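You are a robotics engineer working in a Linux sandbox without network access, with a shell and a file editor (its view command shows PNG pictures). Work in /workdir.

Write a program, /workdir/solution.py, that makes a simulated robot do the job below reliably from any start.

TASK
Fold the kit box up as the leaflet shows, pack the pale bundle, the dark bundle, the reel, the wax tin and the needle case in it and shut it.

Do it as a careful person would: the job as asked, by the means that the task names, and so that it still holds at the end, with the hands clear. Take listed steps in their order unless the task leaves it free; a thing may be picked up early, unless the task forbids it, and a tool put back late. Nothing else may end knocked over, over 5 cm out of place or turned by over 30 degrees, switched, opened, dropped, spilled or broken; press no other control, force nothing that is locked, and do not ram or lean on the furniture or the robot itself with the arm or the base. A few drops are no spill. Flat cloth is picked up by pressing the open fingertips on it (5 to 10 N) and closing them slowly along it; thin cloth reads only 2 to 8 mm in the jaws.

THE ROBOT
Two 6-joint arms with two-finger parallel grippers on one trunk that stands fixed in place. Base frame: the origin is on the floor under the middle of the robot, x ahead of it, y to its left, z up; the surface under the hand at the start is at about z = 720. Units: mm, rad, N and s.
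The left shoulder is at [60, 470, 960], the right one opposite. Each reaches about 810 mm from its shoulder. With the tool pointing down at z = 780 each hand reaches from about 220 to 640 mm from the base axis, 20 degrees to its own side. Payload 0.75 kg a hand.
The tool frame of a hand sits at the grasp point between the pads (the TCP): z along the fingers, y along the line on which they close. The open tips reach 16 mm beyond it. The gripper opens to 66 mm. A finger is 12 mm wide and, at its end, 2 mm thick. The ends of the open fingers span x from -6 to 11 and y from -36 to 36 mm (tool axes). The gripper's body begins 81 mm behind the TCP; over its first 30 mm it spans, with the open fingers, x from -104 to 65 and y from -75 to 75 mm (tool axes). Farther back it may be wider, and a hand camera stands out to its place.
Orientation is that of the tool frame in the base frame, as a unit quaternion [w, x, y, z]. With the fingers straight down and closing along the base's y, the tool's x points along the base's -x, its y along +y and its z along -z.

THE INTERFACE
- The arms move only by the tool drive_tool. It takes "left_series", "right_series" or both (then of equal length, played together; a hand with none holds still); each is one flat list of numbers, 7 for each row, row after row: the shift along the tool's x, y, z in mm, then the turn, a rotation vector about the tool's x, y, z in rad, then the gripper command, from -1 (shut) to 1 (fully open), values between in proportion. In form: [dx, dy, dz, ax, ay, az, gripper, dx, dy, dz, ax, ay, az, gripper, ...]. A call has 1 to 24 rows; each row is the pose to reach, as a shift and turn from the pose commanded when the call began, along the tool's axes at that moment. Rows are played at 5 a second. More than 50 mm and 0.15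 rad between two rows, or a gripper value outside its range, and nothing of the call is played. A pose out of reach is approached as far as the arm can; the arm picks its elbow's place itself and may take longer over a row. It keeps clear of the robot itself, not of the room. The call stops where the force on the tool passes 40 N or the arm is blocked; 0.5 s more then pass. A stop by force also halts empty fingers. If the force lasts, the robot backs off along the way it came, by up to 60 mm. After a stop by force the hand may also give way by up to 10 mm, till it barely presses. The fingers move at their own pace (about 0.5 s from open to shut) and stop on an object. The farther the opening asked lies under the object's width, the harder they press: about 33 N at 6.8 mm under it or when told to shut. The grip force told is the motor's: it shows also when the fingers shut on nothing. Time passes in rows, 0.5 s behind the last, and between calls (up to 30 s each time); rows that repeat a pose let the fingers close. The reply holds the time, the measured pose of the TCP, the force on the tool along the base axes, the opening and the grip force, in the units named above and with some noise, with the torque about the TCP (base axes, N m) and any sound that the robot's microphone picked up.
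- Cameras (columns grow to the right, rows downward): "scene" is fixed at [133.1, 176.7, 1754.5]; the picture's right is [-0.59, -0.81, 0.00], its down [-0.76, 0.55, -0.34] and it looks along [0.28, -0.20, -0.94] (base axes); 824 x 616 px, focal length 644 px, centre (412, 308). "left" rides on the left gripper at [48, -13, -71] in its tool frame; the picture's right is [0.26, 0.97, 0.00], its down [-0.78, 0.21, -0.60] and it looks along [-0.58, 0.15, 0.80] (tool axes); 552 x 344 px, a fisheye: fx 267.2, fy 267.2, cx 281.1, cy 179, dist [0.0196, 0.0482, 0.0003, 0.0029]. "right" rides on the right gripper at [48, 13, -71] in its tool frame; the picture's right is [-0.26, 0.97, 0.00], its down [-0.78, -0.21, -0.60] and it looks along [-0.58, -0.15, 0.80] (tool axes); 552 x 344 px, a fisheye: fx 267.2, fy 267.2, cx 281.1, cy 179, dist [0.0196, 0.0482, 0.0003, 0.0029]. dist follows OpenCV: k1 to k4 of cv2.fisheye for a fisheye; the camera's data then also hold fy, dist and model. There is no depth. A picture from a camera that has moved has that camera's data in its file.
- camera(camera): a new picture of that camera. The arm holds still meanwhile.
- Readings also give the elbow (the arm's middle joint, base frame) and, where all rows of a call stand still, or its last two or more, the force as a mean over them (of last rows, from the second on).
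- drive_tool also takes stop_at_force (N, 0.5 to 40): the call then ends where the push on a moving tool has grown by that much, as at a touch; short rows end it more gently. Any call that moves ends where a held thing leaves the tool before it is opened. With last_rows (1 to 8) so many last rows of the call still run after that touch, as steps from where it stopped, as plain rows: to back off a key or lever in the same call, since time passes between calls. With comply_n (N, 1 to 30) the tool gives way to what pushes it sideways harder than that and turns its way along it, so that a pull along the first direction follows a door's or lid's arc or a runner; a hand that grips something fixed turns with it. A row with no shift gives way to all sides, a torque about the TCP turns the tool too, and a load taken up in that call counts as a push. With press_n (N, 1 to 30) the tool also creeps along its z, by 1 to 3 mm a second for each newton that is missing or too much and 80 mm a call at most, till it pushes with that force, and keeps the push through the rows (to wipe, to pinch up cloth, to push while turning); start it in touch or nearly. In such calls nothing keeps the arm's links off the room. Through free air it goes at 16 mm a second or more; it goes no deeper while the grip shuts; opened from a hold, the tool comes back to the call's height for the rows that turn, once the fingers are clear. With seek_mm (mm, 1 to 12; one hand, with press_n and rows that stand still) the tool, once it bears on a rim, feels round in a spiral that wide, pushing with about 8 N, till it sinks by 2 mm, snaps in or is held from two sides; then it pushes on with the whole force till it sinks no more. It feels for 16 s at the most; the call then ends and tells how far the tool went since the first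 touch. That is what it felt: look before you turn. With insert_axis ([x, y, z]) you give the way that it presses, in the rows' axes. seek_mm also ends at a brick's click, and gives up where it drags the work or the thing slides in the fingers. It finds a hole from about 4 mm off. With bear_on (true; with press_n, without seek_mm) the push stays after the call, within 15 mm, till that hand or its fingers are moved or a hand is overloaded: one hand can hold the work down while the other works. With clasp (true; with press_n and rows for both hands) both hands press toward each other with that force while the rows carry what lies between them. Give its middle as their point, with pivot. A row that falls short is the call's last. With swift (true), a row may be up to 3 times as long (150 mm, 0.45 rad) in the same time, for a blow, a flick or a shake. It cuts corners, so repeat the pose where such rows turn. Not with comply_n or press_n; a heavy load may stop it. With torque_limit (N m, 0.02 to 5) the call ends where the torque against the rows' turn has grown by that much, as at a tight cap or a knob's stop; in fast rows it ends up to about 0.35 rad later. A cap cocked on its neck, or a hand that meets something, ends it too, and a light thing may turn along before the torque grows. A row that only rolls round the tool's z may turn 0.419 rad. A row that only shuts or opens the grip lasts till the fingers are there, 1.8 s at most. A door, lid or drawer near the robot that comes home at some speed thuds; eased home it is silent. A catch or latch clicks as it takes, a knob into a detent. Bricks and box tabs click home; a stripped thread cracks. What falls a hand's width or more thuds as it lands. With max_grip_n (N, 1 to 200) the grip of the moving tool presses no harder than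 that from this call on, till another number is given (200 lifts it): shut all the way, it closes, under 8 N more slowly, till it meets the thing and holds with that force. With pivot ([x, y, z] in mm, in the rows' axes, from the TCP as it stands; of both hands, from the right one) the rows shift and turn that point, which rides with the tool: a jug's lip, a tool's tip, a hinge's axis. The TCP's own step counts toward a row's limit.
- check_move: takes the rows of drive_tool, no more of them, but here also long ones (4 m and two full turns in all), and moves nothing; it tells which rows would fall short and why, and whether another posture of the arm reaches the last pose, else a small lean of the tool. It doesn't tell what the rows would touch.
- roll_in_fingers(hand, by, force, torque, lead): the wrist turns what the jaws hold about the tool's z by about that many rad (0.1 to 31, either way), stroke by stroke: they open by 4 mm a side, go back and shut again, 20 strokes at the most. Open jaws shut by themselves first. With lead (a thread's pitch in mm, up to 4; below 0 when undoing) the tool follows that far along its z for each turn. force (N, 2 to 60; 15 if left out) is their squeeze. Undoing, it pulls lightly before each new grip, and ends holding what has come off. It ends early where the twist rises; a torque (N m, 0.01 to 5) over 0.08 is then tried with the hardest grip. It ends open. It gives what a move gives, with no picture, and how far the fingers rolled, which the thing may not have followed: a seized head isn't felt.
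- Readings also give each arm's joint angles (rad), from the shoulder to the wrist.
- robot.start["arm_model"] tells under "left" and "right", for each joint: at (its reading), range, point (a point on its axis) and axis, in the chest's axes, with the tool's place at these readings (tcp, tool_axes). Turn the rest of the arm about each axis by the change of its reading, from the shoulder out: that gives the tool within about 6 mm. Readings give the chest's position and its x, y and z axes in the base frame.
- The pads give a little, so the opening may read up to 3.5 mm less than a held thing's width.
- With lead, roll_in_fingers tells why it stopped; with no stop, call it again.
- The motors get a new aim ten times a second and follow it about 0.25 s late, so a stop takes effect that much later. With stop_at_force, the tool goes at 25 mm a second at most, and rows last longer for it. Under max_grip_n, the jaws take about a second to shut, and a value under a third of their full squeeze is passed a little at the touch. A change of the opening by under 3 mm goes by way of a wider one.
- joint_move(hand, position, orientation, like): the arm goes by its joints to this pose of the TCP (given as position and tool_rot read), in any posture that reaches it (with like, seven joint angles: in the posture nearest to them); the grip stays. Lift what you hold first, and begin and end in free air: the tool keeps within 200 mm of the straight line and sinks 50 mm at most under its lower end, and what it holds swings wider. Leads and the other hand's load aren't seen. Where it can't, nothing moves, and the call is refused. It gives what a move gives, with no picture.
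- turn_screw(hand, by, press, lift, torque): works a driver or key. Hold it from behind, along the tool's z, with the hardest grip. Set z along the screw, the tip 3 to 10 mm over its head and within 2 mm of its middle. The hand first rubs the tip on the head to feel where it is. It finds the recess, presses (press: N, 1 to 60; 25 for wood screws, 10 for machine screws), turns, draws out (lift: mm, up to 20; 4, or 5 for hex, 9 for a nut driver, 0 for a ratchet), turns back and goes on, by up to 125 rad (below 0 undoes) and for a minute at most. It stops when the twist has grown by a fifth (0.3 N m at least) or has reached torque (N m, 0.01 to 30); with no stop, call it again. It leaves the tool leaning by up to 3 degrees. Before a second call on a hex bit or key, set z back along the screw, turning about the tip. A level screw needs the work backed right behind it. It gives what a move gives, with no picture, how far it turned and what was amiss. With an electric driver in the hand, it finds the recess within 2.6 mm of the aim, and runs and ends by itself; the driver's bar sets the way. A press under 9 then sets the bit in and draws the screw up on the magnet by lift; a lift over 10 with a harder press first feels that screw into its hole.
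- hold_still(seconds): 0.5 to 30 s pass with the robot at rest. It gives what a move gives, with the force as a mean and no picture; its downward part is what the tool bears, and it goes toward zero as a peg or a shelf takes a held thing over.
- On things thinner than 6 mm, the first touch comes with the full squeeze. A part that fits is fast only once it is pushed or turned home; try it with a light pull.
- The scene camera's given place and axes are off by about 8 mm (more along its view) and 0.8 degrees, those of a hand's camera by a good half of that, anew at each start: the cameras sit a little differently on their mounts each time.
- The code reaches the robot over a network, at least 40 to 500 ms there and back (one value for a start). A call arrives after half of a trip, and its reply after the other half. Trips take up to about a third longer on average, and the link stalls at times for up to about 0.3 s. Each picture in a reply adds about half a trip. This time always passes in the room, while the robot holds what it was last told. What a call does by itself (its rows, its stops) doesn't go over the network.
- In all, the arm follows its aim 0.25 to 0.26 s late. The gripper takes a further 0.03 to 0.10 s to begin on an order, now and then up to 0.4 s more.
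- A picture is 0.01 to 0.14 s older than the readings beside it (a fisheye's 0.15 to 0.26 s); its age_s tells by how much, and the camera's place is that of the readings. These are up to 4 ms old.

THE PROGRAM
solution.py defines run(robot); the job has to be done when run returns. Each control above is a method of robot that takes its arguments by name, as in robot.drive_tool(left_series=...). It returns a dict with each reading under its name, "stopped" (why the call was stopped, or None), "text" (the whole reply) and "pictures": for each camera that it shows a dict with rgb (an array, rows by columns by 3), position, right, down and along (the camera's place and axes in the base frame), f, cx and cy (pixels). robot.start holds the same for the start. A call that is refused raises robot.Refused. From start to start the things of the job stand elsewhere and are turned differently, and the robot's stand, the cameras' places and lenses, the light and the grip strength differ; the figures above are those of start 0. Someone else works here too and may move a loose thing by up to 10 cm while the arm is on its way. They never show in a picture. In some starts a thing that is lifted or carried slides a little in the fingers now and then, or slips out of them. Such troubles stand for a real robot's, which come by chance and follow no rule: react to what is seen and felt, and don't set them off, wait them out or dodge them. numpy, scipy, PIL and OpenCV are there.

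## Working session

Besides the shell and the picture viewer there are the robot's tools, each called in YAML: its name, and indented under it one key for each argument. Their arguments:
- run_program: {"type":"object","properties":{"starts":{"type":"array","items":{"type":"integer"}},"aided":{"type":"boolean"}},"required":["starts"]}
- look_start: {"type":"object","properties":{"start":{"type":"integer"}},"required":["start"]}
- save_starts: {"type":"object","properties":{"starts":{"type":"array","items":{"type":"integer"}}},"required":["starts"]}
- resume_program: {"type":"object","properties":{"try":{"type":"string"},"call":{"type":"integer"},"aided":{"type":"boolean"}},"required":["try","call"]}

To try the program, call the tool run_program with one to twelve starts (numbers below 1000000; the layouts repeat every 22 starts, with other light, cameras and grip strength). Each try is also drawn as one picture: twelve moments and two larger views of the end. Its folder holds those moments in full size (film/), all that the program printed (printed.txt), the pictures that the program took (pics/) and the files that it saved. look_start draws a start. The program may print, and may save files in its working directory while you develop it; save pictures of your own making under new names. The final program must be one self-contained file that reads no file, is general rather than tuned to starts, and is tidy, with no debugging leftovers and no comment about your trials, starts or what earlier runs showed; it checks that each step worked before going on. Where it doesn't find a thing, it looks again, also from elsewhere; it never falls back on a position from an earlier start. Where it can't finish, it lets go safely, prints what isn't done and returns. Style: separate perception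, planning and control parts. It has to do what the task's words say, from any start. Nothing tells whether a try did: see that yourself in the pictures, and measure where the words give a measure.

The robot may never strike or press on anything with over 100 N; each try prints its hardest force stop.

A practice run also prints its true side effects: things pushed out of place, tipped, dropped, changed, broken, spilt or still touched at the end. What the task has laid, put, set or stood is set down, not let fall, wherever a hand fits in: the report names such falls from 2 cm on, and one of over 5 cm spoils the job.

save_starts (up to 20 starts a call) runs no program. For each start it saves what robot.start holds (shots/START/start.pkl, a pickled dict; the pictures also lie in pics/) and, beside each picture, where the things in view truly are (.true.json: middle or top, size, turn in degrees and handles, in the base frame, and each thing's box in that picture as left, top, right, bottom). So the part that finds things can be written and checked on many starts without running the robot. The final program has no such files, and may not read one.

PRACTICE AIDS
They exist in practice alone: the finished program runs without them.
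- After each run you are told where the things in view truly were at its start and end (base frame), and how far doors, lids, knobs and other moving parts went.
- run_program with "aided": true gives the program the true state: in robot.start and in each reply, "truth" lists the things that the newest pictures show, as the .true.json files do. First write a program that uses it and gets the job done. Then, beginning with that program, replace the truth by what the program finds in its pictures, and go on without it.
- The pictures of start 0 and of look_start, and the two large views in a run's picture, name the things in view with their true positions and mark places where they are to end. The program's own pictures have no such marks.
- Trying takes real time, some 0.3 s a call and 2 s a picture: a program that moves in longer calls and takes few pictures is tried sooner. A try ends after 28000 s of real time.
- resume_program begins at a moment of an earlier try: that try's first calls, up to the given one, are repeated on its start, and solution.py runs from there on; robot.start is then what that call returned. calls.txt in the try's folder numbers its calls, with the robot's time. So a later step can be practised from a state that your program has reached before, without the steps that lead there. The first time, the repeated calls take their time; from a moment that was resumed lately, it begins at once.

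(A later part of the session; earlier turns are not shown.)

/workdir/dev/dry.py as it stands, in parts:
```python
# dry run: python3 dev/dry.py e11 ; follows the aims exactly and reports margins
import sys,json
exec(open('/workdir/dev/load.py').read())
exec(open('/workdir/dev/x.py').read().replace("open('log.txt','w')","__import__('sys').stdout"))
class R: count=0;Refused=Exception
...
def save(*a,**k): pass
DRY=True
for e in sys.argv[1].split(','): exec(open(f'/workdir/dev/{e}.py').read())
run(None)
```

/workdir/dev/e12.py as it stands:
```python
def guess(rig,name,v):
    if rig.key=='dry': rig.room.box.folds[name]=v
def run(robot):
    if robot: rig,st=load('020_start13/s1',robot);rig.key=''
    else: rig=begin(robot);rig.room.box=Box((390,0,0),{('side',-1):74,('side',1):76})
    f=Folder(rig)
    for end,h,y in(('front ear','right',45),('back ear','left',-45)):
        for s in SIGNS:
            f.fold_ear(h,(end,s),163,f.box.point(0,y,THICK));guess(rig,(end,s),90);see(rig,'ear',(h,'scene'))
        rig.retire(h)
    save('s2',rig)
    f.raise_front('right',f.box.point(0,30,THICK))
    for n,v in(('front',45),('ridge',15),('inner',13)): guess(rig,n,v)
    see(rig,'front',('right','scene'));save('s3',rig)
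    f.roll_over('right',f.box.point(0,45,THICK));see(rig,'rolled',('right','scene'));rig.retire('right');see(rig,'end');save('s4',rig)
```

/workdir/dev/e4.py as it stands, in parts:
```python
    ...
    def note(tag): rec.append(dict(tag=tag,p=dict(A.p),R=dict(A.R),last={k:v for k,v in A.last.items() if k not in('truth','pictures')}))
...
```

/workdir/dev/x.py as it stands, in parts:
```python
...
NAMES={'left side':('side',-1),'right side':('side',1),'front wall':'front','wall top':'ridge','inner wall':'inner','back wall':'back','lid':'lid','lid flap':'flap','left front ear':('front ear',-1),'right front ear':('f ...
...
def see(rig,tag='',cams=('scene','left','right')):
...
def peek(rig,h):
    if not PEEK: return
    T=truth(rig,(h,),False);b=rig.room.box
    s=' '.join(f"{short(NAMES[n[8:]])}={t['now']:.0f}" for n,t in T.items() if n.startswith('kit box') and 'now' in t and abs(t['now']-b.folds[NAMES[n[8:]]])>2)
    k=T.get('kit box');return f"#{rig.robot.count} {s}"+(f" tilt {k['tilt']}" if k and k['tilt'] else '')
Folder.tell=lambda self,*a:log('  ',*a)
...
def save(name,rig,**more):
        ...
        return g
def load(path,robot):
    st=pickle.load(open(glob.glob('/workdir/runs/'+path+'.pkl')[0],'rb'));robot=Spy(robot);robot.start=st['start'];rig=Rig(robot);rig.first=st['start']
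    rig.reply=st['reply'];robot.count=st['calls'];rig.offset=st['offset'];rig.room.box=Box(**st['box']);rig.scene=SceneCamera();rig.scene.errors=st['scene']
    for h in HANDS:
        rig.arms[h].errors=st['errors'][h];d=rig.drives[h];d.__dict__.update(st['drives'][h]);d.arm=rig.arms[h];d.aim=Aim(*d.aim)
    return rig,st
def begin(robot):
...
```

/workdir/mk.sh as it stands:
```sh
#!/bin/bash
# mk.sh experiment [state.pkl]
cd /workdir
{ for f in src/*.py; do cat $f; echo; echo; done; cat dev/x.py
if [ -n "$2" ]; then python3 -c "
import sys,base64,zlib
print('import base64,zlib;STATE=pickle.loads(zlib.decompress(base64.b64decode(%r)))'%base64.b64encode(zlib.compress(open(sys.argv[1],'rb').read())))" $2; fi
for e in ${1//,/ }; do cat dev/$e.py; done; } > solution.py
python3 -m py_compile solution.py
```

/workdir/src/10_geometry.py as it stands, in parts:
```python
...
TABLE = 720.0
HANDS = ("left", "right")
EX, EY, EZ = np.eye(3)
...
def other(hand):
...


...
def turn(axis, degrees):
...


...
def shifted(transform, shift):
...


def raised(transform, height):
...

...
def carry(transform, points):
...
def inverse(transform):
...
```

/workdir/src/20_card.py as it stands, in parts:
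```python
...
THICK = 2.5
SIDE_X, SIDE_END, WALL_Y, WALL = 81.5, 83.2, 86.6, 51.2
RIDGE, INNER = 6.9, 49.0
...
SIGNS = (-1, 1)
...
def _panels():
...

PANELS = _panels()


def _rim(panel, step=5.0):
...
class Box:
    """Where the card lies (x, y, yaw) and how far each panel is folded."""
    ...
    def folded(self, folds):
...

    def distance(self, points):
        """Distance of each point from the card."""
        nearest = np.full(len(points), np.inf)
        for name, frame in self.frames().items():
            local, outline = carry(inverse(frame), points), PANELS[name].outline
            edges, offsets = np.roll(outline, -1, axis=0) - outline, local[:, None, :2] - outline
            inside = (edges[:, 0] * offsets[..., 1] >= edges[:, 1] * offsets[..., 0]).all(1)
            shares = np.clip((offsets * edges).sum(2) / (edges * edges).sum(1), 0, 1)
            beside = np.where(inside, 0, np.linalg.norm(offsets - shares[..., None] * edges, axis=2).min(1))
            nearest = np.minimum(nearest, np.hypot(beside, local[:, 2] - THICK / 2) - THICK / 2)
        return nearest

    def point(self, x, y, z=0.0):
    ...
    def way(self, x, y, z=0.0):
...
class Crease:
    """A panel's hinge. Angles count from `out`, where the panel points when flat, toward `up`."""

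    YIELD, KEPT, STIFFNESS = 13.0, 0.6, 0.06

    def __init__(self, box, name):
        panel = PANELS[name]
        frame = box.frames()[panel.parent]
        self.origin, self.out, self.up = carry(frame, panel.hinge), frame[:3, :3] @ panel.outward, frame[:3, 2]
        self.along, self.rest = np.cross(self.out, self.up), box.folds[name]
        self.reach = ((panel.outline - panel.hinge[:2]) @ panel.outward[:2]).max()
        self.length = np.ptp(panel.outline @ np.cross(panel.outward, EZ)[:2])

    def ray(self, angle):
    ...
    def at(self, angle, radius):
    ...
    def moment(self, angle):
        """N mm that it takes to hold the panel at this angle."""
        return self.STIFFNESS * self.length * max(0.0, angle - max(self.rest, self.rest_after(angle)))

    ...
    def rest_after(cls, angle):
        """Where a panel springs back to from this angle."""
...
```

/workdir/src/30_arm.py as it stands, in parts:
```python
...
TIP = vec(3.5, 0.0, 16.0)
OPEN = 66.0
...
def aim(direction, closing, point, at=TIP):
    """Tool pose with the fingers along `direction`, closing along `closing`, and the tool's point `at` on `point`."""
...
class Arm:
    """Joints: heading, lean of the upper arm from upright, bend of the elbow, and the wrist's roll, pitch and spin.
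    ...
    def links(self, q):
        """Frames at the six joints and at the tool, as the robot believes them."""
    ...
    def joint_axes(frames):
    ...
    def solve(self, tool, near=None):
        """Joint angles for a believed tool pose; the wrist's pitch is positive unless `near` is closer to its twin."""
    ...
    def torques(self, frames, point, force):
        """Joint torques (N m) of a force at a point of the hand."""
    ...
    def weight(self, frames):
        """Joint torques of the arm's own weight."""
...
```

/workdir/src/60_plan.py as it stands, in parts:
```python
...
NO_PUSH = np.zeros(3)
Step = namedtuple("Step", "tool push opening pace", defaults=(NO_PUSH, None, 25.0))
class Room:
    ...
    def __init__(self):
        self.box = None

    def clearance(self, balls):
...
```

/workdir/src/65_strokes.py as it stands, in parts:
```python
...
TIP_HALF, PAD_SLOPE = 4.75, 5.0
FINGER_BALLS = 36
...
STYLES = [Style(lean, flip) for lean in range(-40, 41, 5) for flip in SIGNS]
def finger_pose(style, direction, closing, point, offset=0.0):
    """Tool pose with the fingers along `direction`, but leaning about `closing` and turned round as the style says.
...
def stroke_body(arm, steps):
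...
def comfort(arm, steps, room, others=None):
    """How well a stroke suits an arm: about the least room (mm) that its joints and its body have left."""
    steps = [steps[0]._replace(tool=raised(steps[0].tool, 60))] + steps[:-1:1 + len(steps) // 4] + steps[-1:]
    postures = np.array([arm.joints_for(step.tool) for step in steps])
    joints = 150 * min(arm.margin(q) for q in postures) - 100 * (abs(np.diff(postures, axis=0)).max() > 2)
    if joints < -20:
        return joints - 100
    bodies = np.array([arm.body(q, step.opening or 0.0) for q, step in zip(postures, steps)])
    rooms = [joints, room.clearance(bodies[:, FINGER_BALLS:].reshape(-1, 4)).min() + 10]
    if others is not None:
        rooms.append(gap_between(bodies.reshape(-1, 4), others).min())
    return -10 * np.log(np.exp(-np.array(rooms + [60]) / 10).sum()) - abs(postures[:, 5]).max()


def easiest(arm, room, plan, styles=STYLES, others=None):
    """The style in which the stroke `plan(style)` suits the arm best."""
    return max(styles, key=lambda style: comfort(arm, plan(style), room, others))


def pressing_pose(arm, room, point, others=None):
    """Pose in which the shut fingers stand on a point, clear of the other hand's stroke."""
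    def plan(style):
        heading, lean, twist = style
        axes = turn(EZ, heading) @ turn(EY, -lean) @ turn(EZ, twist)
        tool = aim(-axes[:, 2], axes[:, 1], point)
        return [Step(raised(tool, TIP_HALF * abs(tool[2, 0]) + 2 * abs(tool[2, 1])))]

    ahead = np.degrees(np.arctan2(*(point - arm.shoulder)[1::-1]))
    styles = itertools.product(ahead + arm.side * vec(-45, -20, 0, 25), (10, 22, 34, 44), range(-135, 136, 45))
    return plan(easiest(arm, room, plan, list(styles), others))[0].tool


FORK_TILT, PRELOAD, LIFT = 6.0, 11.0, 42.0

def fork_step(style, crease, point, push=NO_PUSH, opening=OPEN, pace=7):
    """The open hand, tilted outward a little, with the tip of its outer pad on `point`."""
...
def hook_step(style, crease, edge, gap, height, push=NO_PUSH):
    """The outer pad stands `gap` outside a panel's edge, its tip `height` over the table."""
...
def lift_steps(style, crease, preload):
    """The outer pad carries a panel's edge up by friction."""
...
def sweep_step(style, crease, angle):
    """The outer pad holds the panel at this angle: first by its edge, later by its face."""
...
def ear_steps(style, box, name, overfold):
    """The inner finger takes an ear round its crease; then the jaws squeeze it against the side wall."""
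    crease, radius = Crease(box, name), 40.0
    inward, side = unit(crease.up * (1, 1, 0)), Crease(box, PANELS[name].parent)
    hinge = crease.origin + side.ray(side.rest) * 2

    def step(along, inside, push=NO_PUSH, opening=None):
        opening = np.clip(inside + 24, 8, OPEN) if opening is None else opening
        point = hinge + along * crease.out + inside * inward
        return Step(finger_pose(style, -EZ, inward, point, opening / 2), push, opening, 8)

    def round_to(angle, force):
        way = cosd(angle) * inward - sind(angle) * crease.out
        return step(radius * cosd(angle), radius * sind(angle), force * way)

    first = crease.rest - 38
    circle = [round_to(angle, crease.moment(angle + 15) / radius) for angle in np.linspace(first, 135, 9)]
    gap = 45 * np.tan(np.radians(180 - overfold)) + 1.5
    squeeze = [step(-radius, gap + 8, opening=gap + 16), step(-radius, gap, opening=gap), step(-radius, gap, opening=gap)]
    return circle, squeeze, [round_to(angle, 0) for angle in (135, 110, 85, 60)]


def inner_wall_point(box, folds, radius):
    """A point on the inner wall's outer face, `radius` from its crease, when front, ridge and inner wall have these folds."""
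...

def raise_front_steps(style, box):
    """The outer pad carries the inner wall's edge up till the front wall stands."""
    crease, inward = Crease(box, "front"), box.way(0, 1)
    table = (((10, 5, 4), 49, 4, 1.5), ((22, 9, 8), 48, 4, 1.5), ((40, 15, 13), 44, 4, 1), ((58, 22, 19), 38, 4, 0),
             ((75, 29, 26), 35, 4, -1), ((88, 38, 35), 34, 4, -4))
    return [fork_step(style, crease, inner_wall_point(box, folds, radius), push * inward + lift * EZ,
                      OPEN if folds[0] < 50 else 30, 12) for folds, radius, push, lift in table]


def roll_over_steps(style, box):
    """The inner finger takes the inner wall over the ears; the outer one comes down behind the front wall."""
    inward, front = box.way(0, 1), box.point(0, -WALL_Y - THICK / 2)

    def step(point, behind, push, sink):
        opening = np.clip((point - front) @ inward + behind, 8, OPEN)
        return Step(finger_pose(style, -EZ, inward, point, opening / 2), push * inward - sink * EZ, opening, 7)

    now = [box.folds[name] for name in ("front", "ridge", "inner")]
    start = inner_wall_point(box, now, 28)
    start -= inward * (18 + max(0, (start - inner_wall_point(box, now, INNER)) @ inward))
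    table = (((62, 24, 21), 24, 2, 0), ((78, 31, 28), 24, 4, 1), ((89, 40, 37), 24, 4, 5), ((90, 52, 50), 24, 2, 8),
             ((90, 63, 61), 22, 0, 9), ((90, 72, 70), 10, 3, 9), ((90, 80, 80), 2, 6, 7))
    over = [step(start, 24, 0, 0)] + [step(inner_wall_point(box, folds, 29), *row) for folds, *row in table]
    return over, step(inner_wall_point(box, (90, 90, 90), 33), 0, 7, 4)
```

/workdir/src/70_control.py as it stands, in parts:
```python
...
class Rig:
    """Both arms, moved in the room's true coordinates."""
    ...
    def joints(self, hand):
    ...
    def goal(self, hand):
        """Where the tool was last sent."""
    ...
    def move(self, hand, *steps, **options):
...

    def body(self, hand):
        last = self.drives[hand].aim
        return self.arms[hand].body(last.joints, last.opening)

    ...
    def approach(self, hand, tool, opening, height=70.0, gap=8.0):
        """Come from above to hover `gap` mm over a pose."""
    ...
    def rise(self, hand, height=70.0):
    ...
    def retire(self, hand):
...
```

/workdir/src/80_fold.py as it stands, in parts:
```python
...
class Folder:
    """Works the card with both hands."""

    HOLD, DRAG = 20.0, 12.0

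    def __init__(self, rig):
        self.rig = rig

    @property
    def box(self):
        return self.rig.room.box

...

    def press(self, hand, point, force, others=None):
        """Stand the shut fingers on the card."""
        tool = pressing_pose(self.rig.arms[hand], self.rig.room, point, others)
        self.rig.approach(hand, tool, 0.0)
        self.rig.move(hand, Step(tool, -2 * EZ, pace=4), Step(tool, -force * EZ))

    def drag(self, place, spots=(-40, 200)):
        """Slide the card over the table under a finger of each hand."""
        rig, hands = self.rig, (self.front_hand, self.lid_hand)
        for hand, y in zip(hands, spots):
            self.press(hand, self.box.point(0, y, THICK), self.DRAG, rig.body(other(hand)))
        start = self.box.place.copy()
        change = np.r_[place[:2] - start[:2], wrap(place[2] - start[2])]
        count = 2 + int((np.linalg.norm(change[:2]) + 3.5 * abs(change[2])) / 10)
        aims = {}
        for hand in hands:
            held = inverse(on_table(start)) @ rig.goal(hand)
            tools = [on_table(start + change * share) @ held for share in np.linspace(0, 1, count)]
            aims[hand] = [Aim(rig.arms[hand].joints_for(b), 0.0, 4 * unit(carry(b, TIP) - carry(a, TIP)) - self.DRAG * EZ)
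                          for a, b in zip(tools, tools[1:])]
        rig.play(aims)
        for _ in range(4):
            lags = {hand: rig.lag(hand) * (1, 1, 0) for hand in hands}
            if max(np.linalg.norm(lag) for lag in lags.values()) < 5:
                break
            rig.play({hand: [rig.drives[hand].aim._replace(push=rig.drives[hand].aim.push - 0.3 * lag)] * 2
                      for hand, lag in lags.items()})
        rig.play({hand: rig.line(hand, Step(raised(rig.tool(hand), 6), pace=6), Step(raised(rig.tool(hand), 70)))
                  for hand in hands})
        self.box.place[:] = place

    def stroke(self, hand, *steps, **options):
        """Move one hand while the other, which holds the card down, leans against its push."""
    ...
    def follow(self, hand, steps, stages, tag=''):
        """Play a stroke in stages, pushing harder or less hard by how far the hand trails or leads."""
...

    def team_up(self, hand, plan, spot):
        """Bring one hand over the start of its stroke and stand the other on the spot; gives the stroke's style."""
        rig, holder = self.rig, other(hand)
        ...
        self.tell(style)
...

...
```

```bash
cd /workdir; python3 - <<'E'
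import re
def sub(f,a,b):
    s=open(f).read();assert s.count(a)==1,(f,a,s.count(a));open(f,'w').write(s.replace(a,b))
sub('src/20_card.py','YIELD, KEPT, STIFFNESS = 13.0, 0.6, 0.06','YIELD, KEPT, STIFFNESS = 13.0, 0.6, 9.5')
sub('src/20_card.py','        self.length = np.ptp(panel.outline @ np.cross(panel.outward, EZ)[:2])\n','')
sub('src/20_card.py','self.STIFFNESS * self.length * max','self.STIFFNESS * max')
s=open('src/65_strokes.py').read()
a=s.index('def pressing_pose');b=s.index('FORK_TILT, PRELOAD')
s=s[:a]+'''def pressing_poses(arm, point):
    """Poses in which the shut fingers stand on a point."""
    ahead, poses = np.degrees(np.arctan2(*(point - arm.shoulder)[1::-1])), []
    for heading, lean, twist in itertools.product((-45, -20, 0, 25), (10, 22, 34, 44), range(-135, 136, 45)):
        axes = turn(EZ, ahead + arm.side * heading) @ turn(EY, -lean) @ turn(EZ, twist)
        tool = aim(-axes[:, 2], axes[:, 1], point)
        poses.append(raised(tool, TIP_HALF * abs(tool[2, 0]) + 2 * abs(tool[2, 1])))
    return [Step(tool, opening=0.0) for tool in poses]


CLAMPED = 85.0


def clamping_poses(wall, foot):
    """Poses in which the jaws take a wall between them, with their tips on the floor at its foot."""
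    return [Step(finger_pose(style, -wall.ray(CLAMPED), wall.ray(CLAMPED - 90), foot), opening=50.0) for style in STYLES]


'''+s[b:]
a=s.index('def easiest');b=s.index('def pressing_poses')
s=s[:a]+'''def easiest(arm, room, plan, styles=STYLES, others=None):
    """The style in which the stroke `plan(style)` suits the arm best."""
    return max(styles, key=lambda style: comfort(arm, plan(style), room, others))


def easiest_step(arm, room, steps, others=None):
    return easiest(arm, room, lambda step: [step], steps, others)


'''+s[b:]
s=s.replace('''    circle = [round_to(angle, crease.moment(angle + 15) / radius) for angle in np.linspace(first, 135, 9)]''',
'''    circle = [round_to(angle, crease.moment(angle + 10) / radius) for angle in np.linspace(first, 135, 9)]''')
a=s.index('def raise_front_steps');b=s.index('def roll_over_steps')
s=s[:a]+'''def lift_front_steps(style, box):
    """The outer pad carries the inner wall's edge up by friction."""
    crease, inward = Crease(box, "front"), box.way(0, 1)
    table = (((4, 2, 2), 11, 0.5), ((9, 5, 4), 10, 1), ((15, 8, 7), 8, 1), ((23, 11, 10), 6, 1), ((38, 15, 13), 5, 1))
    return [fork_step(style, crease, inner_wall_point(box, folds, INNER), push * inward + lift * EZ)
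            for folds, push, lift in table]


def raise_front_steps(style, box):
    """The outer pad pushes the inner wall along till the front wall stands."""
    crease, inward = Crease(box, "front"), box.way(0, 1)
    table = (((22, 9, 8), 2, 1), ((40, 15, 13), 4, 1), ((58, 22, 19), 4, 0), ((75, 29, 26), 4, -1), ((88, 38, 35), 5, -4))
    steps = [fork_step(style, crease, inner_wall_point(box, folds, INNER) - 14 * crease.ray(max(sum(folds), 79)),
                       push * inward + lift * EZ, OPEN if folds[0] < 50 else 30, 12) for folds, push, lift in table]
    return [step for step, row in zip(steps, table) if row[0][0] > box.folds["front"] + 5]


'''+s[b:]
open('src/65_strokes.py','w').write(s)

sub('src/70_control.py','''    def body(self, hand):''','''    def accept(self, hand):
        """Take where a hand has got to as where it was sent."""
        self.drives[hand].aim = self.drives[hand].aim._replace(joints=self.joints(hand))

    def body(self, hand):''')

s=open('src/80_fold.py').read()
a=s.index('    def press(');b=s.index('    def drag(')
s=s[:a]+'''    def press(self, hand, step, force):
        """Come down to a step, shut the fingers and stand them on the card."""
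        self.rig.approach(hand, step.tool, step.opening)
        if step.opening:
            self.rig.move(hand, Step(raised(step.tool, 3), pace=4), *[Step(raised(step.tool, 3), opening=0.0)] * 4, max_grip_n=200)
        self.rig.move(hand, Step(step.tool, -2 * EZ, pace=4), Step(step.tool, -force * EZ))

    def on_card(self, hand, x, y):
        return pressing_poses(self.rig.arms[hand], self.box.point(x, y, THICK))

'''+s[b:]
s=s.replace('''self.press(hand, self.box.point(0, y, THICK), self.DRAG, rig.body(other(hand)))''','''self.press(hand, easiest_step(rig.arms[hand], rig.room, self.on_card(hand, 0, y), rig.body(other(hand))), self.DRAG)''')
a=s.index('    def team_up(')
s=s[:a]+'''    def team_up(self, hand, plan, holds):
        """Bring one hand over the start of its stroke and the other to one of the holds; gives the stroke's style."""
        rig, arm, holder = self.rig, self.rig.arms[hand], self.rig.arms[other(hand)]
        style = easiest(arm, rig.room, plan)
        for _ in range(2):
            steps = plan(style)
            swept = stroke_body(arm, steps + [step._replace(tool=raised(step.tool, 60)) for step in steps[-1:]])
            hold = easiest_step(holder, rig.room, holds, swept)
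            style = easiest(arm, rig.room, plan, STYLES, stroke_body(holder, [hold._replace(opening=0.0)]))
        self.tell(style, np.degrees(np.arccos(-hold.tool[2, 2])).round())
        self.press(other(hand), hold, self.HOLD)
        rig.approach(hand, plan(style)[0].tool, plan(style)[0].opening)
        return style

    def let_go(self, hand, opening=None):
        rig, holder = self.rig, other(hand)
        rig.rise(hand, 60)
        rig.retire(hand)
        if opening:
            rig.move(holder, *[Step(raised(rig.tool(holder), 2), opening=opening)] * 3)
        rig.rise(holder, 70)
        rig.retire(holder)

    def catch_edge(self, hand, style, crease, edge, steps):
        """Slide the outer pad over the table against an edge that lies flat, and carry that along the steps."""
        rig, touch = self.rig, hook_step(style, crease, edge, 0, 0)
        rig.move(hand, hook_step(style, crease, edge, 6, 0, -4 * EZ), hook_step(style, crease, edge, 6, 0, -11 * EZ),
                 max_grip_n=200)
        self.note('down', hand)
        for preload in (8, 11, 12):
            rig.accept(hand)
            self.stroke(hand, Step(shifted(rig.tool(hand), -1.5 * crease.out), -preload * crease.out - 7 * EZ))
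            self.note('shove', hand)
        offset = carry(rig.tool(hand), TIP) - carry(touch.tool, TIP)
        self.tell('offset', offset @ crease.out, offset[2])
        rig.accept(hand)
        self.stroke(hand, *[step._replace(tool=shifted(step.tool, offset)) for step in steps])
        self.note('lifted', hand)
        over = hook_step(style, crease, edge, 10, 30)
        self.stroke(hand, Step(raised(rig.goal(hand), 5), pace=12), over._replace(pace=12))

    def sweep(self, hand, crease, angle, holds):
        """Lift a panel by its edge and carry it over to this angle, the other hand holding its neighbour down."""
        edge = crease.at(crease.rest, crease.reach)
        height = max(2, edge[2] - TABLE - 14)
        style = self.team_up(hand, lambda style: [hook_step(style, crease, edge, 6, height)] + [
            sweep_step(style, crease, value) for value in (70, 110, angle)], holds)
        for _ in range(3):
            if crease.rest < 10:
                self.catch_edge(hand, style, crease, crease.at(crease.rest, crease.reach), lift_steps(style, crease, PRELOAD))
                crease.rest = self.measure(hand, crease.name)
        if crease.rest >= 10:
            self.rig.move(hand, hook_step(style, crease, edge, 6, height))
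            self.follow(hand, [sweep_step(style, crease, value) for value in np.linspace(crease.rest, angle, 12)], 4)
            crease.rest = crease.rest_after(angle)
            back = [sweep_step(style, crease, value) for value in np.linspace(angle, crease.rest - 10, 5)[1:]]
            self.stroke(hand, *[step._replace(pace=10) for step in back[:-1]], back[-1]._replace(push=NO_PUSH))
        self.let_go(hand)

    def fold_ear(self, name, overfold):
        """One hand clamps the side wall, the other folds its ear."""
        side, back = PANELS[name].parent, name[0] == "back ear"
        hand, clamped = self.lid_hand if back else self.front_hand, self.box.folded({side: CLAMPED})
        holds = clamping_poses(Crease(self.box, side), self.box.point(side[1] * SIDE_X, -28 if back else 28, THICK))
        style = self.team_up(hand, lambda style: sum(ear_steps(style, clamped, name, overfold)[:2], []), holds)
        circle, squeeze, retreat = ear_steps(style, clamped, name, overfold)
        self.note('clamped', hand)
        self.follow(hand, circle, 3)
        self.stroke(hand, *squeeze, squeeze[-1], max_grip_n=200)
        self.note('squeezed', hand)
        self.stroke(hand, *retreat)
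        self.let_go(hand, 44.0)

    def raise_front(self):
        hand, crease = self.front_hand, Crease(self.box, "front")

        def edge():
            return inner_wall_point(self.box, [self.box.folds[name] for name in ("front", "ridge", "inner")], INNER)

        style = self.team_up(hand, lambda style: [hook_step(style, crease, edge(), 6, 2)]
                             + raise_front_steps(style, self.box), self.on_card(other(hand), 0, 30))
        for _ in range(3):
            if edge()[2] < TABLE + 10:
                self.catch_edge(hand, style, crease, edge(), lift_front_steps(style, self.box))
                self.measure(hand, "front")
        if edge()[2] >= TABLE + 10:
            self.rig.move(hand, hook_step(style, crease, edge(), 10, 30), hook_step(style, crease, edge(), 6, max(2, edge()[2] - TABLE - 14)))
            steps = raise_front_steps(style, self.box)
            self.follow(hand, steps, 3)
            self.stroke(hand, *[step._replace(push=NO_PUSH) for step in steps[-2:-5:-1]])
        self.let_go(hand)

    def roll_over(self):
        hand = self.front_hand
        style = self.team_up(hand, lambda style: roll_over_steps(style, self.box)[0], self.on_card(other(hand), 0, 45))
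        over, home = roll_over_steps(style, self.box)
        self.follow(hand, over, 7)
        self.stroke(hand, home, *[home._replace(opening=0.0)] * 5, max_grip_n=200)
        self.note('squeezed', hand)
        self.stroke(hand, *[home._replace(opening=30.0, push=NO_PUSH)] * 3)
        self.note('opened', hand)
        self.let_go(hand)
'''
open('src/80_fold.py','w').write(s)
sub('src/20_card.py','self.along, self.rest = np.cross(self.out, self.up), box.folds[name]','self.name, self.along, self.rest = name, np.cross(self.out, self.up), box.folds[name]')

s=open('dev/x.py').read()
s=s.replace("def load(path,robot):\n    st=pickle.load(open(glob.glob('/workdir/runs/'+path+'.pkl')[0],'rb'));","""def load(path,robot):
    sts=[pickle.load(open(f,'rb')) for f in glob.glob('/workdir/runs/'+path+'.pkl')];r=robot.start
    st=min(sts,key=lambda st:abs(st['reply']['time']-r['time'])+sum(np.abs(np.array(st['reply'][h+'_position'])-r[h+'_position']).sum() for h in HANDS))
    """)
s+='''
Folder.measure=lambda self,h,name:(see(self.rig,'measure',(h,)),self.box.folds[name])[1]
_play=Rig.play;DATA=open('data.pkl','wb')
def play_logged(self,aims,**o):
    ok=_play(self,aims,**o)
    if ok:
        for h in aims:
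            d=self.drives[h];q=self.joints(h)
            pickle.dump((self.robot.count,h,self.arms[h].solve(d.command,q),q,d.aim.joints,d.aim.push,d.sense,self.reply[h+'_ft_force'],self.reply[h+'_moment']),DATA)
        DATA.flush()
    return ok
Rig.play=play_logged
'''
open('dev/x.py','w').write(s)
s=open('dev/dry.py').read()
s=s.replace("DRY=True","""DRY=True
def measure(s,h,n):
    s.box.folds[n]=16;return 16
Folder.measure=measure""").replace("""replace("open('log.txt','w')\"""","""replace("data.pkl","/dev/null").replace("open('log.txt','w')\"""")
open('dev/dry.py','w').write(s)
open('dev/e12.py','w').write('''def guess(rig,name,v):
    if rig.key=='dry': rig.room.box.folds[name]=v
def run(robot):
    if robot: rig,st=load('020_*/s1',robot);rig.key=''
    else: rig=begin(robot);rig.room.box=Box((390,0,0),{('side',-1):74,('side',1):76})
    f=Folder(rig)
    for end in('front ear','back ear'):
        for s in SIGNS:
            f.fold_ear((end,s),163);guess(rig,(end,s),90);see(rig,'ear',('scene',))
    save('s2',rig)
    if min(f.box.folds['front ear',s] for s in SIGNS)<60: return
    f.raise_front()
    for n,v in(('front',45),('ridge',15),('inner',13)): guess(rig,n,v)
    see(rig,'front',('scene',));save('s3',rig)
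    if f.box.folds['front']<30: return
    f.roll_over();see(rig,'end');save('s4',rig)
''')
E
./mk.sh e12; cat dev/load.py; time python3 dev/dry.py e12
```

```text
import glob
for _f in sorted(glob.glob('/workdir/src/*.py')): exec(compile(open(_f).read(),_f,'exec'))
import pickle,time,json
np.set_printoptions(precision=2,suppress=True,linewidth=200)
   Style(lean=15, flip=-1) 40.0
ear          {'step': 0.68, 'marginl': (0.15, 4), 'hands': 40, 'rooml': -3, 'marginr': (0.27, 4), 'roomr': 26} t=39
   Style(lean=-35, flip=-1) 30.0
ear          {'step': 0.68, 'marginl': (0.14, 1), 'hands': 59, 'rooml': 19, 'marginr': (0.29, 1), 'roomr': 38} t=79
   Style(lean=-15, flip=1) 40.0
ear          {'step': 0.68, 'marginr': (0.15, 4), 'hands': 40, 'roomr': -3, 'marginl': (0.27, 4), 'rooml': 26} t=118
   Style(lean=35, flip=1) 30.0
ear          {'step': 0.68, 'marginr': (0.14, 1), 'hands': 59, 'roomr': 22, 'marginl': (0.29, 1), 'rooml': 38} t=158
   Style(lean=5, flip=1) 44.0
   offset 1.4999999999999432 -1.1368683772161603e-13
front        {'step': 0.68, 'marginl': (0.31, 1), 'hands': 52, 'rooml': 11, 'marginr': (0.37, 4), 'roomr': 56} t=209
   Style(lean=-5, flip=1) 34.0
end          {'step': 0.72, 'marginl': (0.35, 1), 'hands': 46, 'rooml': 29, 'marginr': (0.37, 1), 'roomr': 24} t=245
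real	0m14.482s
user	0m14.119s
sys	0m0.436s
```

resume_program:
  try: "020_start13"
  call: 212
  aided: true

```text
start 13: the program ran to its end; ended at 522 s after 121 calls; force stops 1, the hardest at 40 N; side effects: none; picture: runs/022_start13/film.png
truly, at the start (base frame, mm): kit box middle [479.0, -29.0, 721.0], turned 11.0 degrees; pale bundle middle [573.0, 300.0, 732.0], turned -73.0 degrees; kit box inside top [479.0, -27.0, 723.0], turned 11.0 degrees; dark bundle middle [463.0, 393.0, 732.0], turned -102.0 degrees; reel middle [625.0, -388.0, 732.0], turned 42.0 degrees; wax tin middle [649.0, -262.0, 730.0], turned -130.0 degrees; needle case middle [340.0, -301.0, 729.0], turned -179.0 degrees; kit box inner wall middle [512.0, -195.0, 721.0], turned to -0.0 degrees (shut 90.0, open 0.0); kit box wall top middle [506.0, -168.0, 721.0], turned to -0.0 degrees (shut 90.0, open 0.0); kit box left front ear middle [396.0, -160.0, 721.0], turned to -0.0 degrees (shut 90.0, open 0.0); kit box front wall middle [501.0, -139.0, 721.0], turned to -0.0 degrees (shut 90.0, open 0.0); kit box left back ear middle [353.0, 60.0, 721.0], turned to 0.0 degrees (shut 90.0, open 0.0); kit box left lid wing middle [342.0, 171.0, 721.0], turned to 0.0 degrees (shut 90.0, open 0.0); kit box right front ear middle [606.0, -119.0, 721.0], turned to -0.0 degrees (shut 90.0, open 0.0); kit box back wall middle [458.0, 81.0, 721.0], turned to -0.0 degrees (shut 90.0, open 0.0); kit box lid middle [437.0, 186.0, 721.0], turned to 0.0 degrees (shut 90.0, open 0.0)
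truly, at the end (base frame, mm): kit box middle [385.0, -7.0, 721.0], turned 0.0 degrees; pale bundle middle [573.0, 300.0, 732.0], turned -73.0 degrees; kit box inside top [385.0, -6.0, 723.0], turned 0.0 degrees; dark bundle middle [463.0, 393.0, 732.0], turned -102.0 degrees; reel middle [625.0, -388.0, 732.0], turned 42.0 degrees; wax tin middle [649.0, -262.0, 730.0], turned -130.0 degrees; needle case middle [340.0, -301.0, 729.0], turned -179.0 degrees; kit box lid flap middle [382.0, 314.0, 722.0], turned to 0.0 degrees (shut 90.0, open 0.0); kit box left lid wing middle [286.0, 214.0, 722.0], turned to 0.1 degrees (shut 90.0, open 0.0); kit box lid middle [383.0, 212.0, 722.0], turned to -0.0 degrees (shut 90.0, open 0.0); kit box right lid wing middle [480.0, 216.0, 722.0], turned to 0.0 degrees (shut 90.0, open 0.0); kit box inner wall middle [386.0, -177.0, 722.0], turned to 0.0 degrees (shut 90.0, open 0.0); pale slat middle [463.0, -606.0, 748.0], turned -90.0 degrees; gift tray middle [450.0, 585.0, 734.0], turned -90.0 degrees; kit box wall top middle [386.0, -148.0, 722.0], turned to 0.0 degrees (shut 90.0, open 0.0); kit box left front ear middle [325.0, -97.0, 754.0], turned to 77.6 degrees (shut 90.0, open 0.0)
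truly, parts that move: kit box inner wall turns from 90 (shut) to 0 (open) degrees: -0 at the start, -0 to -0 on the way, 0 at the end; kit box wall top turns from 90 (shut) to 0 (open) degrees: -0 at the start, -0 to -0 on the way, 0 at the end; kit box left front ear turns from 90 (shut) to 0 (open) degrees: -0 at the start, -0.1 to 172 on the way, 77.6 at the end; kit box front wall turns from 90 (shut) to 0 (open) degrees: -0 at the start, -0 to 0.2 on the way, 0 at the end; kit box left back ear turns from 90 (shut) to 0 (open) degrees: 0 at the start, -0.1 to 171.9 on the way, 84.4 at the end; kit box left lid wing turns from 90 (shut) to 0 (open) degrees: 0 at the start, 0 to 0.1 on the way, 0.1 at the end; kit box right front ear turns from 90 (shut) to 0 (open) degrees: -0 at the start, -0.7 to 103 on the way, 40.9 at the end; kit box back wall turns from 90 (shut) to 0 (open) degrees: -0 at the start, -0.3 to 0.3 on the way, 0 at the end
```

```bash
cd /workdir; cut -c1-170 runs/022_*/log.txt
```

```text
   Style(lean=35, flip=1) 21.0
  clamped  r [-113.7 -111.2   39.2] lag [-1.1 -0.4 -1.1] F [-3 -2  4] w 8.3 | holder [ 0.6 -0.6  3. ] #227 sL=85
   2       r [ -90.9 -121.8   32.8] lag [ 3.3 -2.6  0.4] F [-7 -4  4] w 27.1 | holder [ 0.7 -0.6  2.9] #229 sL=85 feL=25
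   5       r [-82.4 -80.9  37.8] lag [-5.2 12.   5.4] F [-6 -6  3] w 61.4 | holder [ 0.6 -0.6  2.9] #231 sL=85 feL=107
   8       r [-103.8  -39.8   33. ] lag [-22.   11.3   0.7] F [  3 -11   6] w 53.6 | holder [ 0.3 -1.1  3. ] #233 feL=172 sL=83
  squeezed r [-81.4 -37.2  31.9] lag [-5.1  2.1 -0.5] F [-3 -4  3] w 13.2 | holder [-0.1 -1.1  2.8] #235 feL=170 sL=85
## ear t=373 call 242 [410.1  -3.6   4. ] sL=74 sR=76
   Style(lean=-30, flip=1) 35.0
  clamped  r [ 107.8 -111.6   35.8] lag [-5.2 -1.3 -4.2] F [0 0 2] w 8.5 | holder [ 2.  -0.4  1.8] #257 sR=85 feL=97
   2       r [  81.7 -115.4   28.4] lag [-12.6   3.5  -3.6] F [13  6 -5] w 27.3 | holder [ 2.2 -0.5  1.7] #259 feR=44 sR=86 feL=97
   5       r [ 57.5 -62.6  39.4] lag [-19.7  30.3   7.4] F [-5 -4  3] w 61.7 | holder [ 2.2 -0.5  1.7] #261 feR=103 sR=85 feL=97
   8       r [109.3 -57.8  45.3] lag [27.5 -7.  13.3] F [-18  -9   7] w 53.3 | holder [-0.8 -1.5  1.7] #263 sR=84 feR=54 feL=97
  squeezed r [ 82.  -40.5  35.7] lag [ 5.6 -1.4  3.7] F [-4 -3  3] w 15.8 | holder [-0.5 -1.4  1.4] #265 sR=84 feR=54 feL=97
## ear t=423 call 272 [399.5  -6.4   6.8] sL=74 feL=97 sR=76
   Style(lean=-15, flip=1) 40.0
  clamped  l [-113.5  109.6   38.6] lag [-0.9 -0.5 -0.3] F [ 1 -1 -2] w 7.3 | holder [0.8 3.6 5.5] #287 sL=84 feL=69 feR=53
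   2       l [-90.7 118.6  33.5] lag [3.5 0.1 2.6] F [-5  4  6] w 27.0 | holder [0.9 3.6 5.5] #289 sL=84 beL=20 feL=68
   5       l [-75.5  80.   37. ] lag [  1.7 -12.3   6.2] F [-4  9  2] w 62.0 | holder [0.9 3.6 5.3] #291 sL=84 beL=100 feL=69 feR=53
   !! 292 drive_tool ['stopped in row 6 (right hand): the force on the tool passed its limit at 40 N (the readings are from after the stop); the commanded pose is now the
   8       l [-101.5   49.8   28.6] lag [0. 0. 0.] F [ 4 -8 -2] w 52.9 #293 beL=172 sL=84 feL=68 feR=53
  squeezed l [-79.9  33.7  43.1] lag [-3.5 -4.9 12.3] F [-6 10  3] w 15.7 | holder [-0.5  0.3 -0.1] #295 sL=84 beL=166 feL=66 feR=53
## ear t=474 call 304 [403.4  -7.2   7.5] sL=74 feL=77 sR=76
   Style(lean=30, flip=1) 35.0
  clamped  l [113.1 110.3  40.2] lag [0.  0.  0.2] F [-2  2  0] w 8.4 | holder [-0.3  0.   1.2] #318 sR=84 feR=46
   2       l [ 85.3 114.3  33.8] lag [-9.1 -4.6  1.7] F [11 -7 -3] w 27.2 | holder [-0.1  0.1  1.1] #320 beR=38 sR=85 feR=45 beL=84
   5       l [57.9 72.7 36.5] lag [-19.3 -20.1   4.4] F [-5  4  4] w 61.3 | holder [ 0.4 -0.   1.2] #322 beR=48 sR=84 feR=45 beL=84
   8       l [114.5  60.6  40.8] lag [32.7  9.8  8.8] F [-19  14   8] w 53.8 | holder [-0.5 -0.4  0.8] #324 sR=82 beR=48 feR=45
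  squeezed l [88.7 46.9 33.7] lag [12.3  7.8  1.7] F [-5  8  4] w 15.3 | holder [-0.1 -0.1  0.8] #326 sR=83 beR=48 feR=29 beL=84
## ear t=522 call 333 [395.1  -0.    0.9] sL=74 feL=78 sR=76
saved s2 after call 333
```

```bash
cd /workdir; cat > dev/stiff.py <<'E'
exec(open('/workdir/dev/load.py').read())
import sys
start=pickle.load(open('/workdir/shots/13/start.pkl','rb'));arms={h:Arm(h,start) for h in HANDS}
D=[]
for p in sys.argv[1:]:
  for fn in glob.glob(f'/workdir/runs/{p}_*/data.pkl'):
    f=open(fn,'rb')
    while True:
        try: D.append(pickle.load(f))
        except EOFError: break
T=[];E=[];Wt=[];S=[];P=[]
for c,h,qc,q,qa,push,sense,F,M in D:
    a=arms[h];fr=a.links(q);t=a.torques(fr,fr[-1][:3,3],np.array(F))+a.joint_axes(fr)@np.array(M)
    T.append(-t);E.append(qc-q);Wt.append(a.weight(fr));S.append(sense);P.append(np.linalg.norm(push))
T,E,Wt,S,P=map(np.array,(T,E,Wt,S,P));print(len(T))
for j in range(6):
    A=np.c_[T[:,j],Wt[:,j],np.ones(len(T))];x=np.linalg.lstsq(A,E[:,j],rcond=None)[0];r=E[:,j]-A@x
    fr=P<.1
    B=np.c_[S[fr,j],S[fr,j]*abs(Wt[fr,j]),Wt[fr,j]];y=np.linalg.lstsq(B,T[fr,j],rcond=None)[0]
    print(j,'K %.0f sag %.3f off %.2f res %.3f deg'%(1/x[0],np.degrees(x[1]),np.degrees(x[2]),np.degrees(r.std())),'| Trange',T[:,j].min().round(1),T[:,j].max().round(1),'| free fric',y,(T[fr,j]-B@y).std().round(2))
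E
python3 dev/stiff.py 022
```

```text
113
0 K 99 sag 0.000 off 0.05 res 0.514 deg | Trange -6.1 4.2 | free fric [0.01 0.   0.  ] 0.74
1 K 257 sag -0.084 off -0.16 res 0.614 deg | Trange -3.5 17.1 | free fric [ 0.35  0.13 -0.05] 1.47
2 K 298 sag -0.113 off -0.11 res 0.316 deg | Trange -5.7 9.1 | free fric [1.23 0.23 0.16] 1.33
3 K 77 sag -0.552 off -0.06 res 0.351 deg | Trange -2.9 2.5 | free fric [ 0.04 -0.2  -0.42] 0.23
4 K 378 sag 0.803 off -0.05 res 0.404 deg | Trange -4.0 2.9 | free fric [ 1.03 -5.75 -0.6 ] 1.3
5 K 15 sag 18.422 off 0.12 res 0.492 deg | Trange -0.4 0.4 | free fric [-0.01  0.12  0.11] 0.11
```

```bash
cd /workdir; cat > dev/ed.py <<'E'
def sub(f,a,b):
    s=open(f).read();assert s.count(a)==1,(f,a,s.count(a));open(f,'w').write(s.replace(a,b))
def between(f,a,b,new):
    s=open(f).read();i=s.index(a);j=s.index(b,i+1) if b else len(s);open(f,'w').write(s[:i]+new+s[j:])
E
python3 - <<'E'
exec(open('dev/ed.py').read())
sub('src/20_card.py','13.0, 0.6, 9.5','13.0, 0.6, 0.06')
sub('src/20_card.py','''        self.reach = ((panel''','''        self.length = np.ptp(panel.outline @ np.cross(panel.outward, EZ)[:2])
        self.reach = ((panel''')
sub('src/20_card.py','self.STIFFNESS * max','self.STIFFNESS * self.length * max')
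sub('src/20_card.py','''    def distance(self, points):
        """Distance of each point from the card."""
        nearest = np.full(len(points), np.inf)
        for name, frame in self.frames().items():
            local, outline = carry(inverse(frame), points), PANELS[name].outline''','''    def distance(self, points, names=PANELS):
        """Distance of each point from these panels."""
        nearest, frames = np.full(len(points), np.inf), self.frames()
        for name in names:
            local, outline = carry(inverse(frames[name]), points), PANELS[name].outline''')
sub('src/60_plan.py','''        self.box = None
''','''        self.box, self.spared = None, ()
''')
sub('src/65_strokes.py','''    if others is not None:
        rooms.append(gap''','''    if room.spared:
        fingers = bodies[:, :FINGER_BALLS].reshape(-1, 4)
        rooms.append(2 * (room.box.distance(fingers[:, :3], room.spared) - fingers[:, 3]).min())
    if others is not None:
        rooms.append(gap''')
sub('src/65_strokes.py','crease, radius = Crease(box, name), 40.0','crease, radius = Crease(box, name), 36.0')
between('src/80_fold.py','    def press(','    def on_card','''    def press(self, hand, step, force):
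        """Come down to a step, shut the fingers and stand them on the card."""
        rig = self.rig
        rig.approach(hand, step.tool, step.opening)
        if step.opening:
            rig.move(hand, Step(raised(step.tool, 4), pace=4), *[Step(raised(step.tool, 4), opening=0.0)] * 4, max_grip_n=200)
        rig.move(hand, Step(step.tool, -2 * EZ, pace=4), Step(step.tool, -9 * EZ))
        rig.accept(hand)
        rig.move(hand, Step(raised(rig.tool(hand), -0.3), -force * EZ))

''')
between('src/80_fold.py','    def fold_ear(','        circle, squeeze','''    def fold_ear(self, name, overfold):
        """One hand clamps the side wall, the other folds its ear."""
        side, back = PANELS[name].parent, name[0] == "back ear"
        hand, clamped = self.lid_hand if back else self.front_hand, self.box.folded({side: CLAMPED})
        holds = [step for y in (0, 14, 28) for step in clamping_poses(
            Crease(self.box, side), self.box.point(side[1] * SIDE_X, -y if back else y, THICK))]
        self.rig.room.spared = [ear for ear in EARS if ear != name and self.box.folds[ear] > 20]
        style = self.team_up(hand, lambda style: sum(ear_steps(style, clamped, name, overfold)[:2], []), holds)
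        self.rig.room.spared = ()
''')
sub('src/20_card.py','''PANELS = _panels()
''','''PANELS = _panels()
EARS = list(itertools.product(("front ear", "back ear"), SIGNS))
''')
sub('src/80_fold.py','HOLD, DRAG = 20.0, 12.0','HOLD, DRAG = 18.0, 12.0')
sub('dev/e12.py',"see(rig,'ear',('scene',))","see(rig,'ear',('scene',))")
s=open('dev/x.py').read()
s=s.replace('''    k=T.get('kit box');return''','''    b.folds.update({NAMES[n[8:]]:t['now'] for n,t in T.items() if n.startswith('kit box') and 'now' in t and 0})
    k=T.get('kit box');return''') if 0 else s
E
./mk.sh e12; time python3 dev/dry.py e12
```

```text
   Style(lean=15, flip=-1) 40.0
ear          {'step': 0.68, 'marginl': (0.15, 4), 'hands': 42, 'rooml': -3, 'marginr': (0.27, 4), 'roomr': 28} t=39
   Style(lean=-30, flip=-1) 30.0
ear          {'step': 0.67, 'marginl': (0.14, 1), 'hands': 54, 'rooml': 19, 'marginr': (0.29, 1), 'roomr': 49} t=79
   Style(lean=-40, flip=-1) 40.0
ear          {'step': 0.69, 'marginr': (0.13, 4), 'hands': 55, 'roomr': -3, 'marginl': (0.24, 4), 'rooml': 25} t=120
   Style(lean=35, flip=1) 30.0
ear          {'step': 0.68, 'marginr': (0.11, 1), 'hands': 50, 'roomr': 22, 'marginl': (0.3, 1), 'rooml': 38} t=160
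   Style(lean=5, flip=1) 44.0
   offset 1.4999999999999432 -1.1368683772161603e-13
front        {'step': 0.68, 'marginl': (0.31, 1), 'hands': 52, 'rooml': 10, 'marginr': (0.37, 4), 'roomr': 56} t=212
   Style(lean=-5, flip=1) 34.0
end          {'step': 0.72, 'marginl': (0.35, 1), 'hands': 46, 'rooml': 29, 'marginr': (0.37, 1), 'roomr': 24} t=248
real	0m15.198s
user	0m14.602s
sys	0m0.792s
```

```bash
cd /workdir; python3 - <<'E'
exec(open('dev/ed.py').read())
sub('src/80_fold.py','''        rig.rise(holder, 70)
''','''        rig.rise(holder, 70)
        self.measure(holder, "floor")
''')
sub('src/80_fold.py','''        rig.rise(hand, 60)
        rig.retire(hand)''','''        rig.rise(hand, 60)
        self.measure(hand, "floor")
        rig.retire(hand)''')
sub('dev/e12.py',";see(rig,'ear',('scene',))","")
sub('dev/e12.py',"    save('s2',rig)","    see(rig,'ears',('scene',));save('s2',rig)")
sub('dev/dry.py',"    s.box.folds[n]=16;return 16","    if n!='floor': s.box.folds[n]=16\n    return 16")
E
./mk.sh e12
```

```text
(no output)
```

resume_program:
  try: "020_start13"
  call: 212
  aided: true

```text
start 13: the program ran to its end; ended at 666 s after 235 calls; force stops 1, the hardest at 40 N; side effects: none; picture: runs/023_start13/film.png
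truly, at the start (base frame, mm): kit box middle [479.0, -29.0, 721.0], turned 11.0 degrees; pale bundle middle [573.0, 300.0, 732.0], turned -73.0 degrees; kit box inside top [479.0, -27.0, 723.0], turned 11.0 degrees; dark bundle middle [463.0, 393.0, 732.0], turned -102.0 degrees; reel middle [625.0, -388.0, 732.0], turned 42.0 degrees; wax tin middle [649.0, -262.0, 730.0], turned -130.0 degrees; needle case middle [340.0, -301.0, 729.0], turned -179.0 degrees; kit box inner wall middle [512.0, -195.0, 721.0], turned to -0.0 degrees (shut 90.0, open 0.0); kit box wall top middle [506.0, -168.0, 721.0], turned to -0.0 degrees (shut 90.0, open 0.0); kit box left front ear middle [396.0, -160.0, 721.0], turned to -0.0 degrees (shut 90.0, open 0.0); kit box front wall middle [501.0, -139.0, 721.0], turned to -0.0 degrees (shut 90.0, open 0.0); kit box left back ear middle [353.0, 60.0, 721.0], turned to 0.0 degrees (shut 90.0, open 0.0); kit box left lid wing middle [342.0, 171.0, 721.0], turned to 0.0 degrees (shut 90.0, open 0.0); kit box right front ear middle [606.0, -119.0, 721.0], turned to -0.0 degrees (shut 90.0, open 0.0); kit box back wall middle [458.0, 81.0, 721.0], turned to -0.0 degrees (shut 90.0, open 0.0); kit box lid middle [437.0, 186.0, 721.0], turned to 0.0 degrees (shut 90.0, open 0.0)
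truly, at the end (base frame, mm): kit box middle [397.0, -4.0, 721.0], turned 2.0 degrees; pale bundle middle [573.0, 300.0, 732.0], turned -73.0 degrees; kit box inside top [397.0, -2.0, 723.0], turned 2.0 degrees; dark bundle middle [463.0, 393.0, 732.0], turned -102.0 degrees; reel middle [625.0, -388.0, 732.0], turned 42.0 degrees; wax tin middle [649.0, -262.0, 730.0], turned -130.0 degrees; needle case middle [340.0, -301.0, 729.0], turned -179.0 degrees; kit box lid flap middle [388.0, 317.0, 722.0], turned to 0.0 degrees (shut 90.0, open 0.0); kit box left lid wing middle [294.0, 216.0, 722.0], turned to 0.1 degrees (shut 90.0, open 0.0); kit box lid middle [391.0, 215.0, 722.0], turned to -0.2 degrees (shut 90.0, open 0.0); kit box right lid wing middle [487.0, 221.0, 722.0], turned to 0.0 degrees (shut 90.0, open 0.0); kit box inner wall middle [400.0, -112.0, 795.0], turned to 4.5 degrees (shut 90.0, open 0.0); pale slat middle [463.0, -606.0, 748.0], turned -90.0 degrees; gift tray middle [450.0, 585.0, 734.0], turned -90.0 degrees; kit box wall top middle [400.0, -118.0, 768.0], turned to 42.3 degrees (shut 90.0, open 0.0); kit box back wall middle [394.0, 108.0, 722.0], turned to 0.1 degrees (shut 90.0, open 0.0)
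truly, parts that move: kit box inner wall turns from 90 (shut) to 0 (open) degrees: -0 at the start, -1.4 to 16.1 on the way, 4.5 at the end; kit box wall top turns from 90 (shut) to 0 (open) degrees: -0 at the start, -0 to 79.4 on the way, 42.3 at the end; kit box left front ear turns from 90 (shut) to 0 (open) degrees: -0 at the start, -0.1 to 172 on the way, 93.4 at the end; kit box front wall turns from 90 (shut) to 0 (open) degrees: -0 at the start, -0 to 101.5 on the way, 56.7 at the end; kit box left back ear turns from 90 (shut) to 0 (open) degrees: 0 at the start, -0.1 to 172 on the way, 93.3 at the end; kit box left lid wing turns from 90 (shut) to 0 (open) degrees: 0 at the start, 0 to 0.1 on the way, 0.1 at the end; kit box right front ear turns from 90 (shut) to 0 (open) degrees: -0 at the start, -0.7 to 167 on the way, 91.2 at the end; kit box back wall turns from 90 (shut) to 0 (open) degrees: -0 at the start, -0.1 to 0.2 on the way, 0.1 at the end
```

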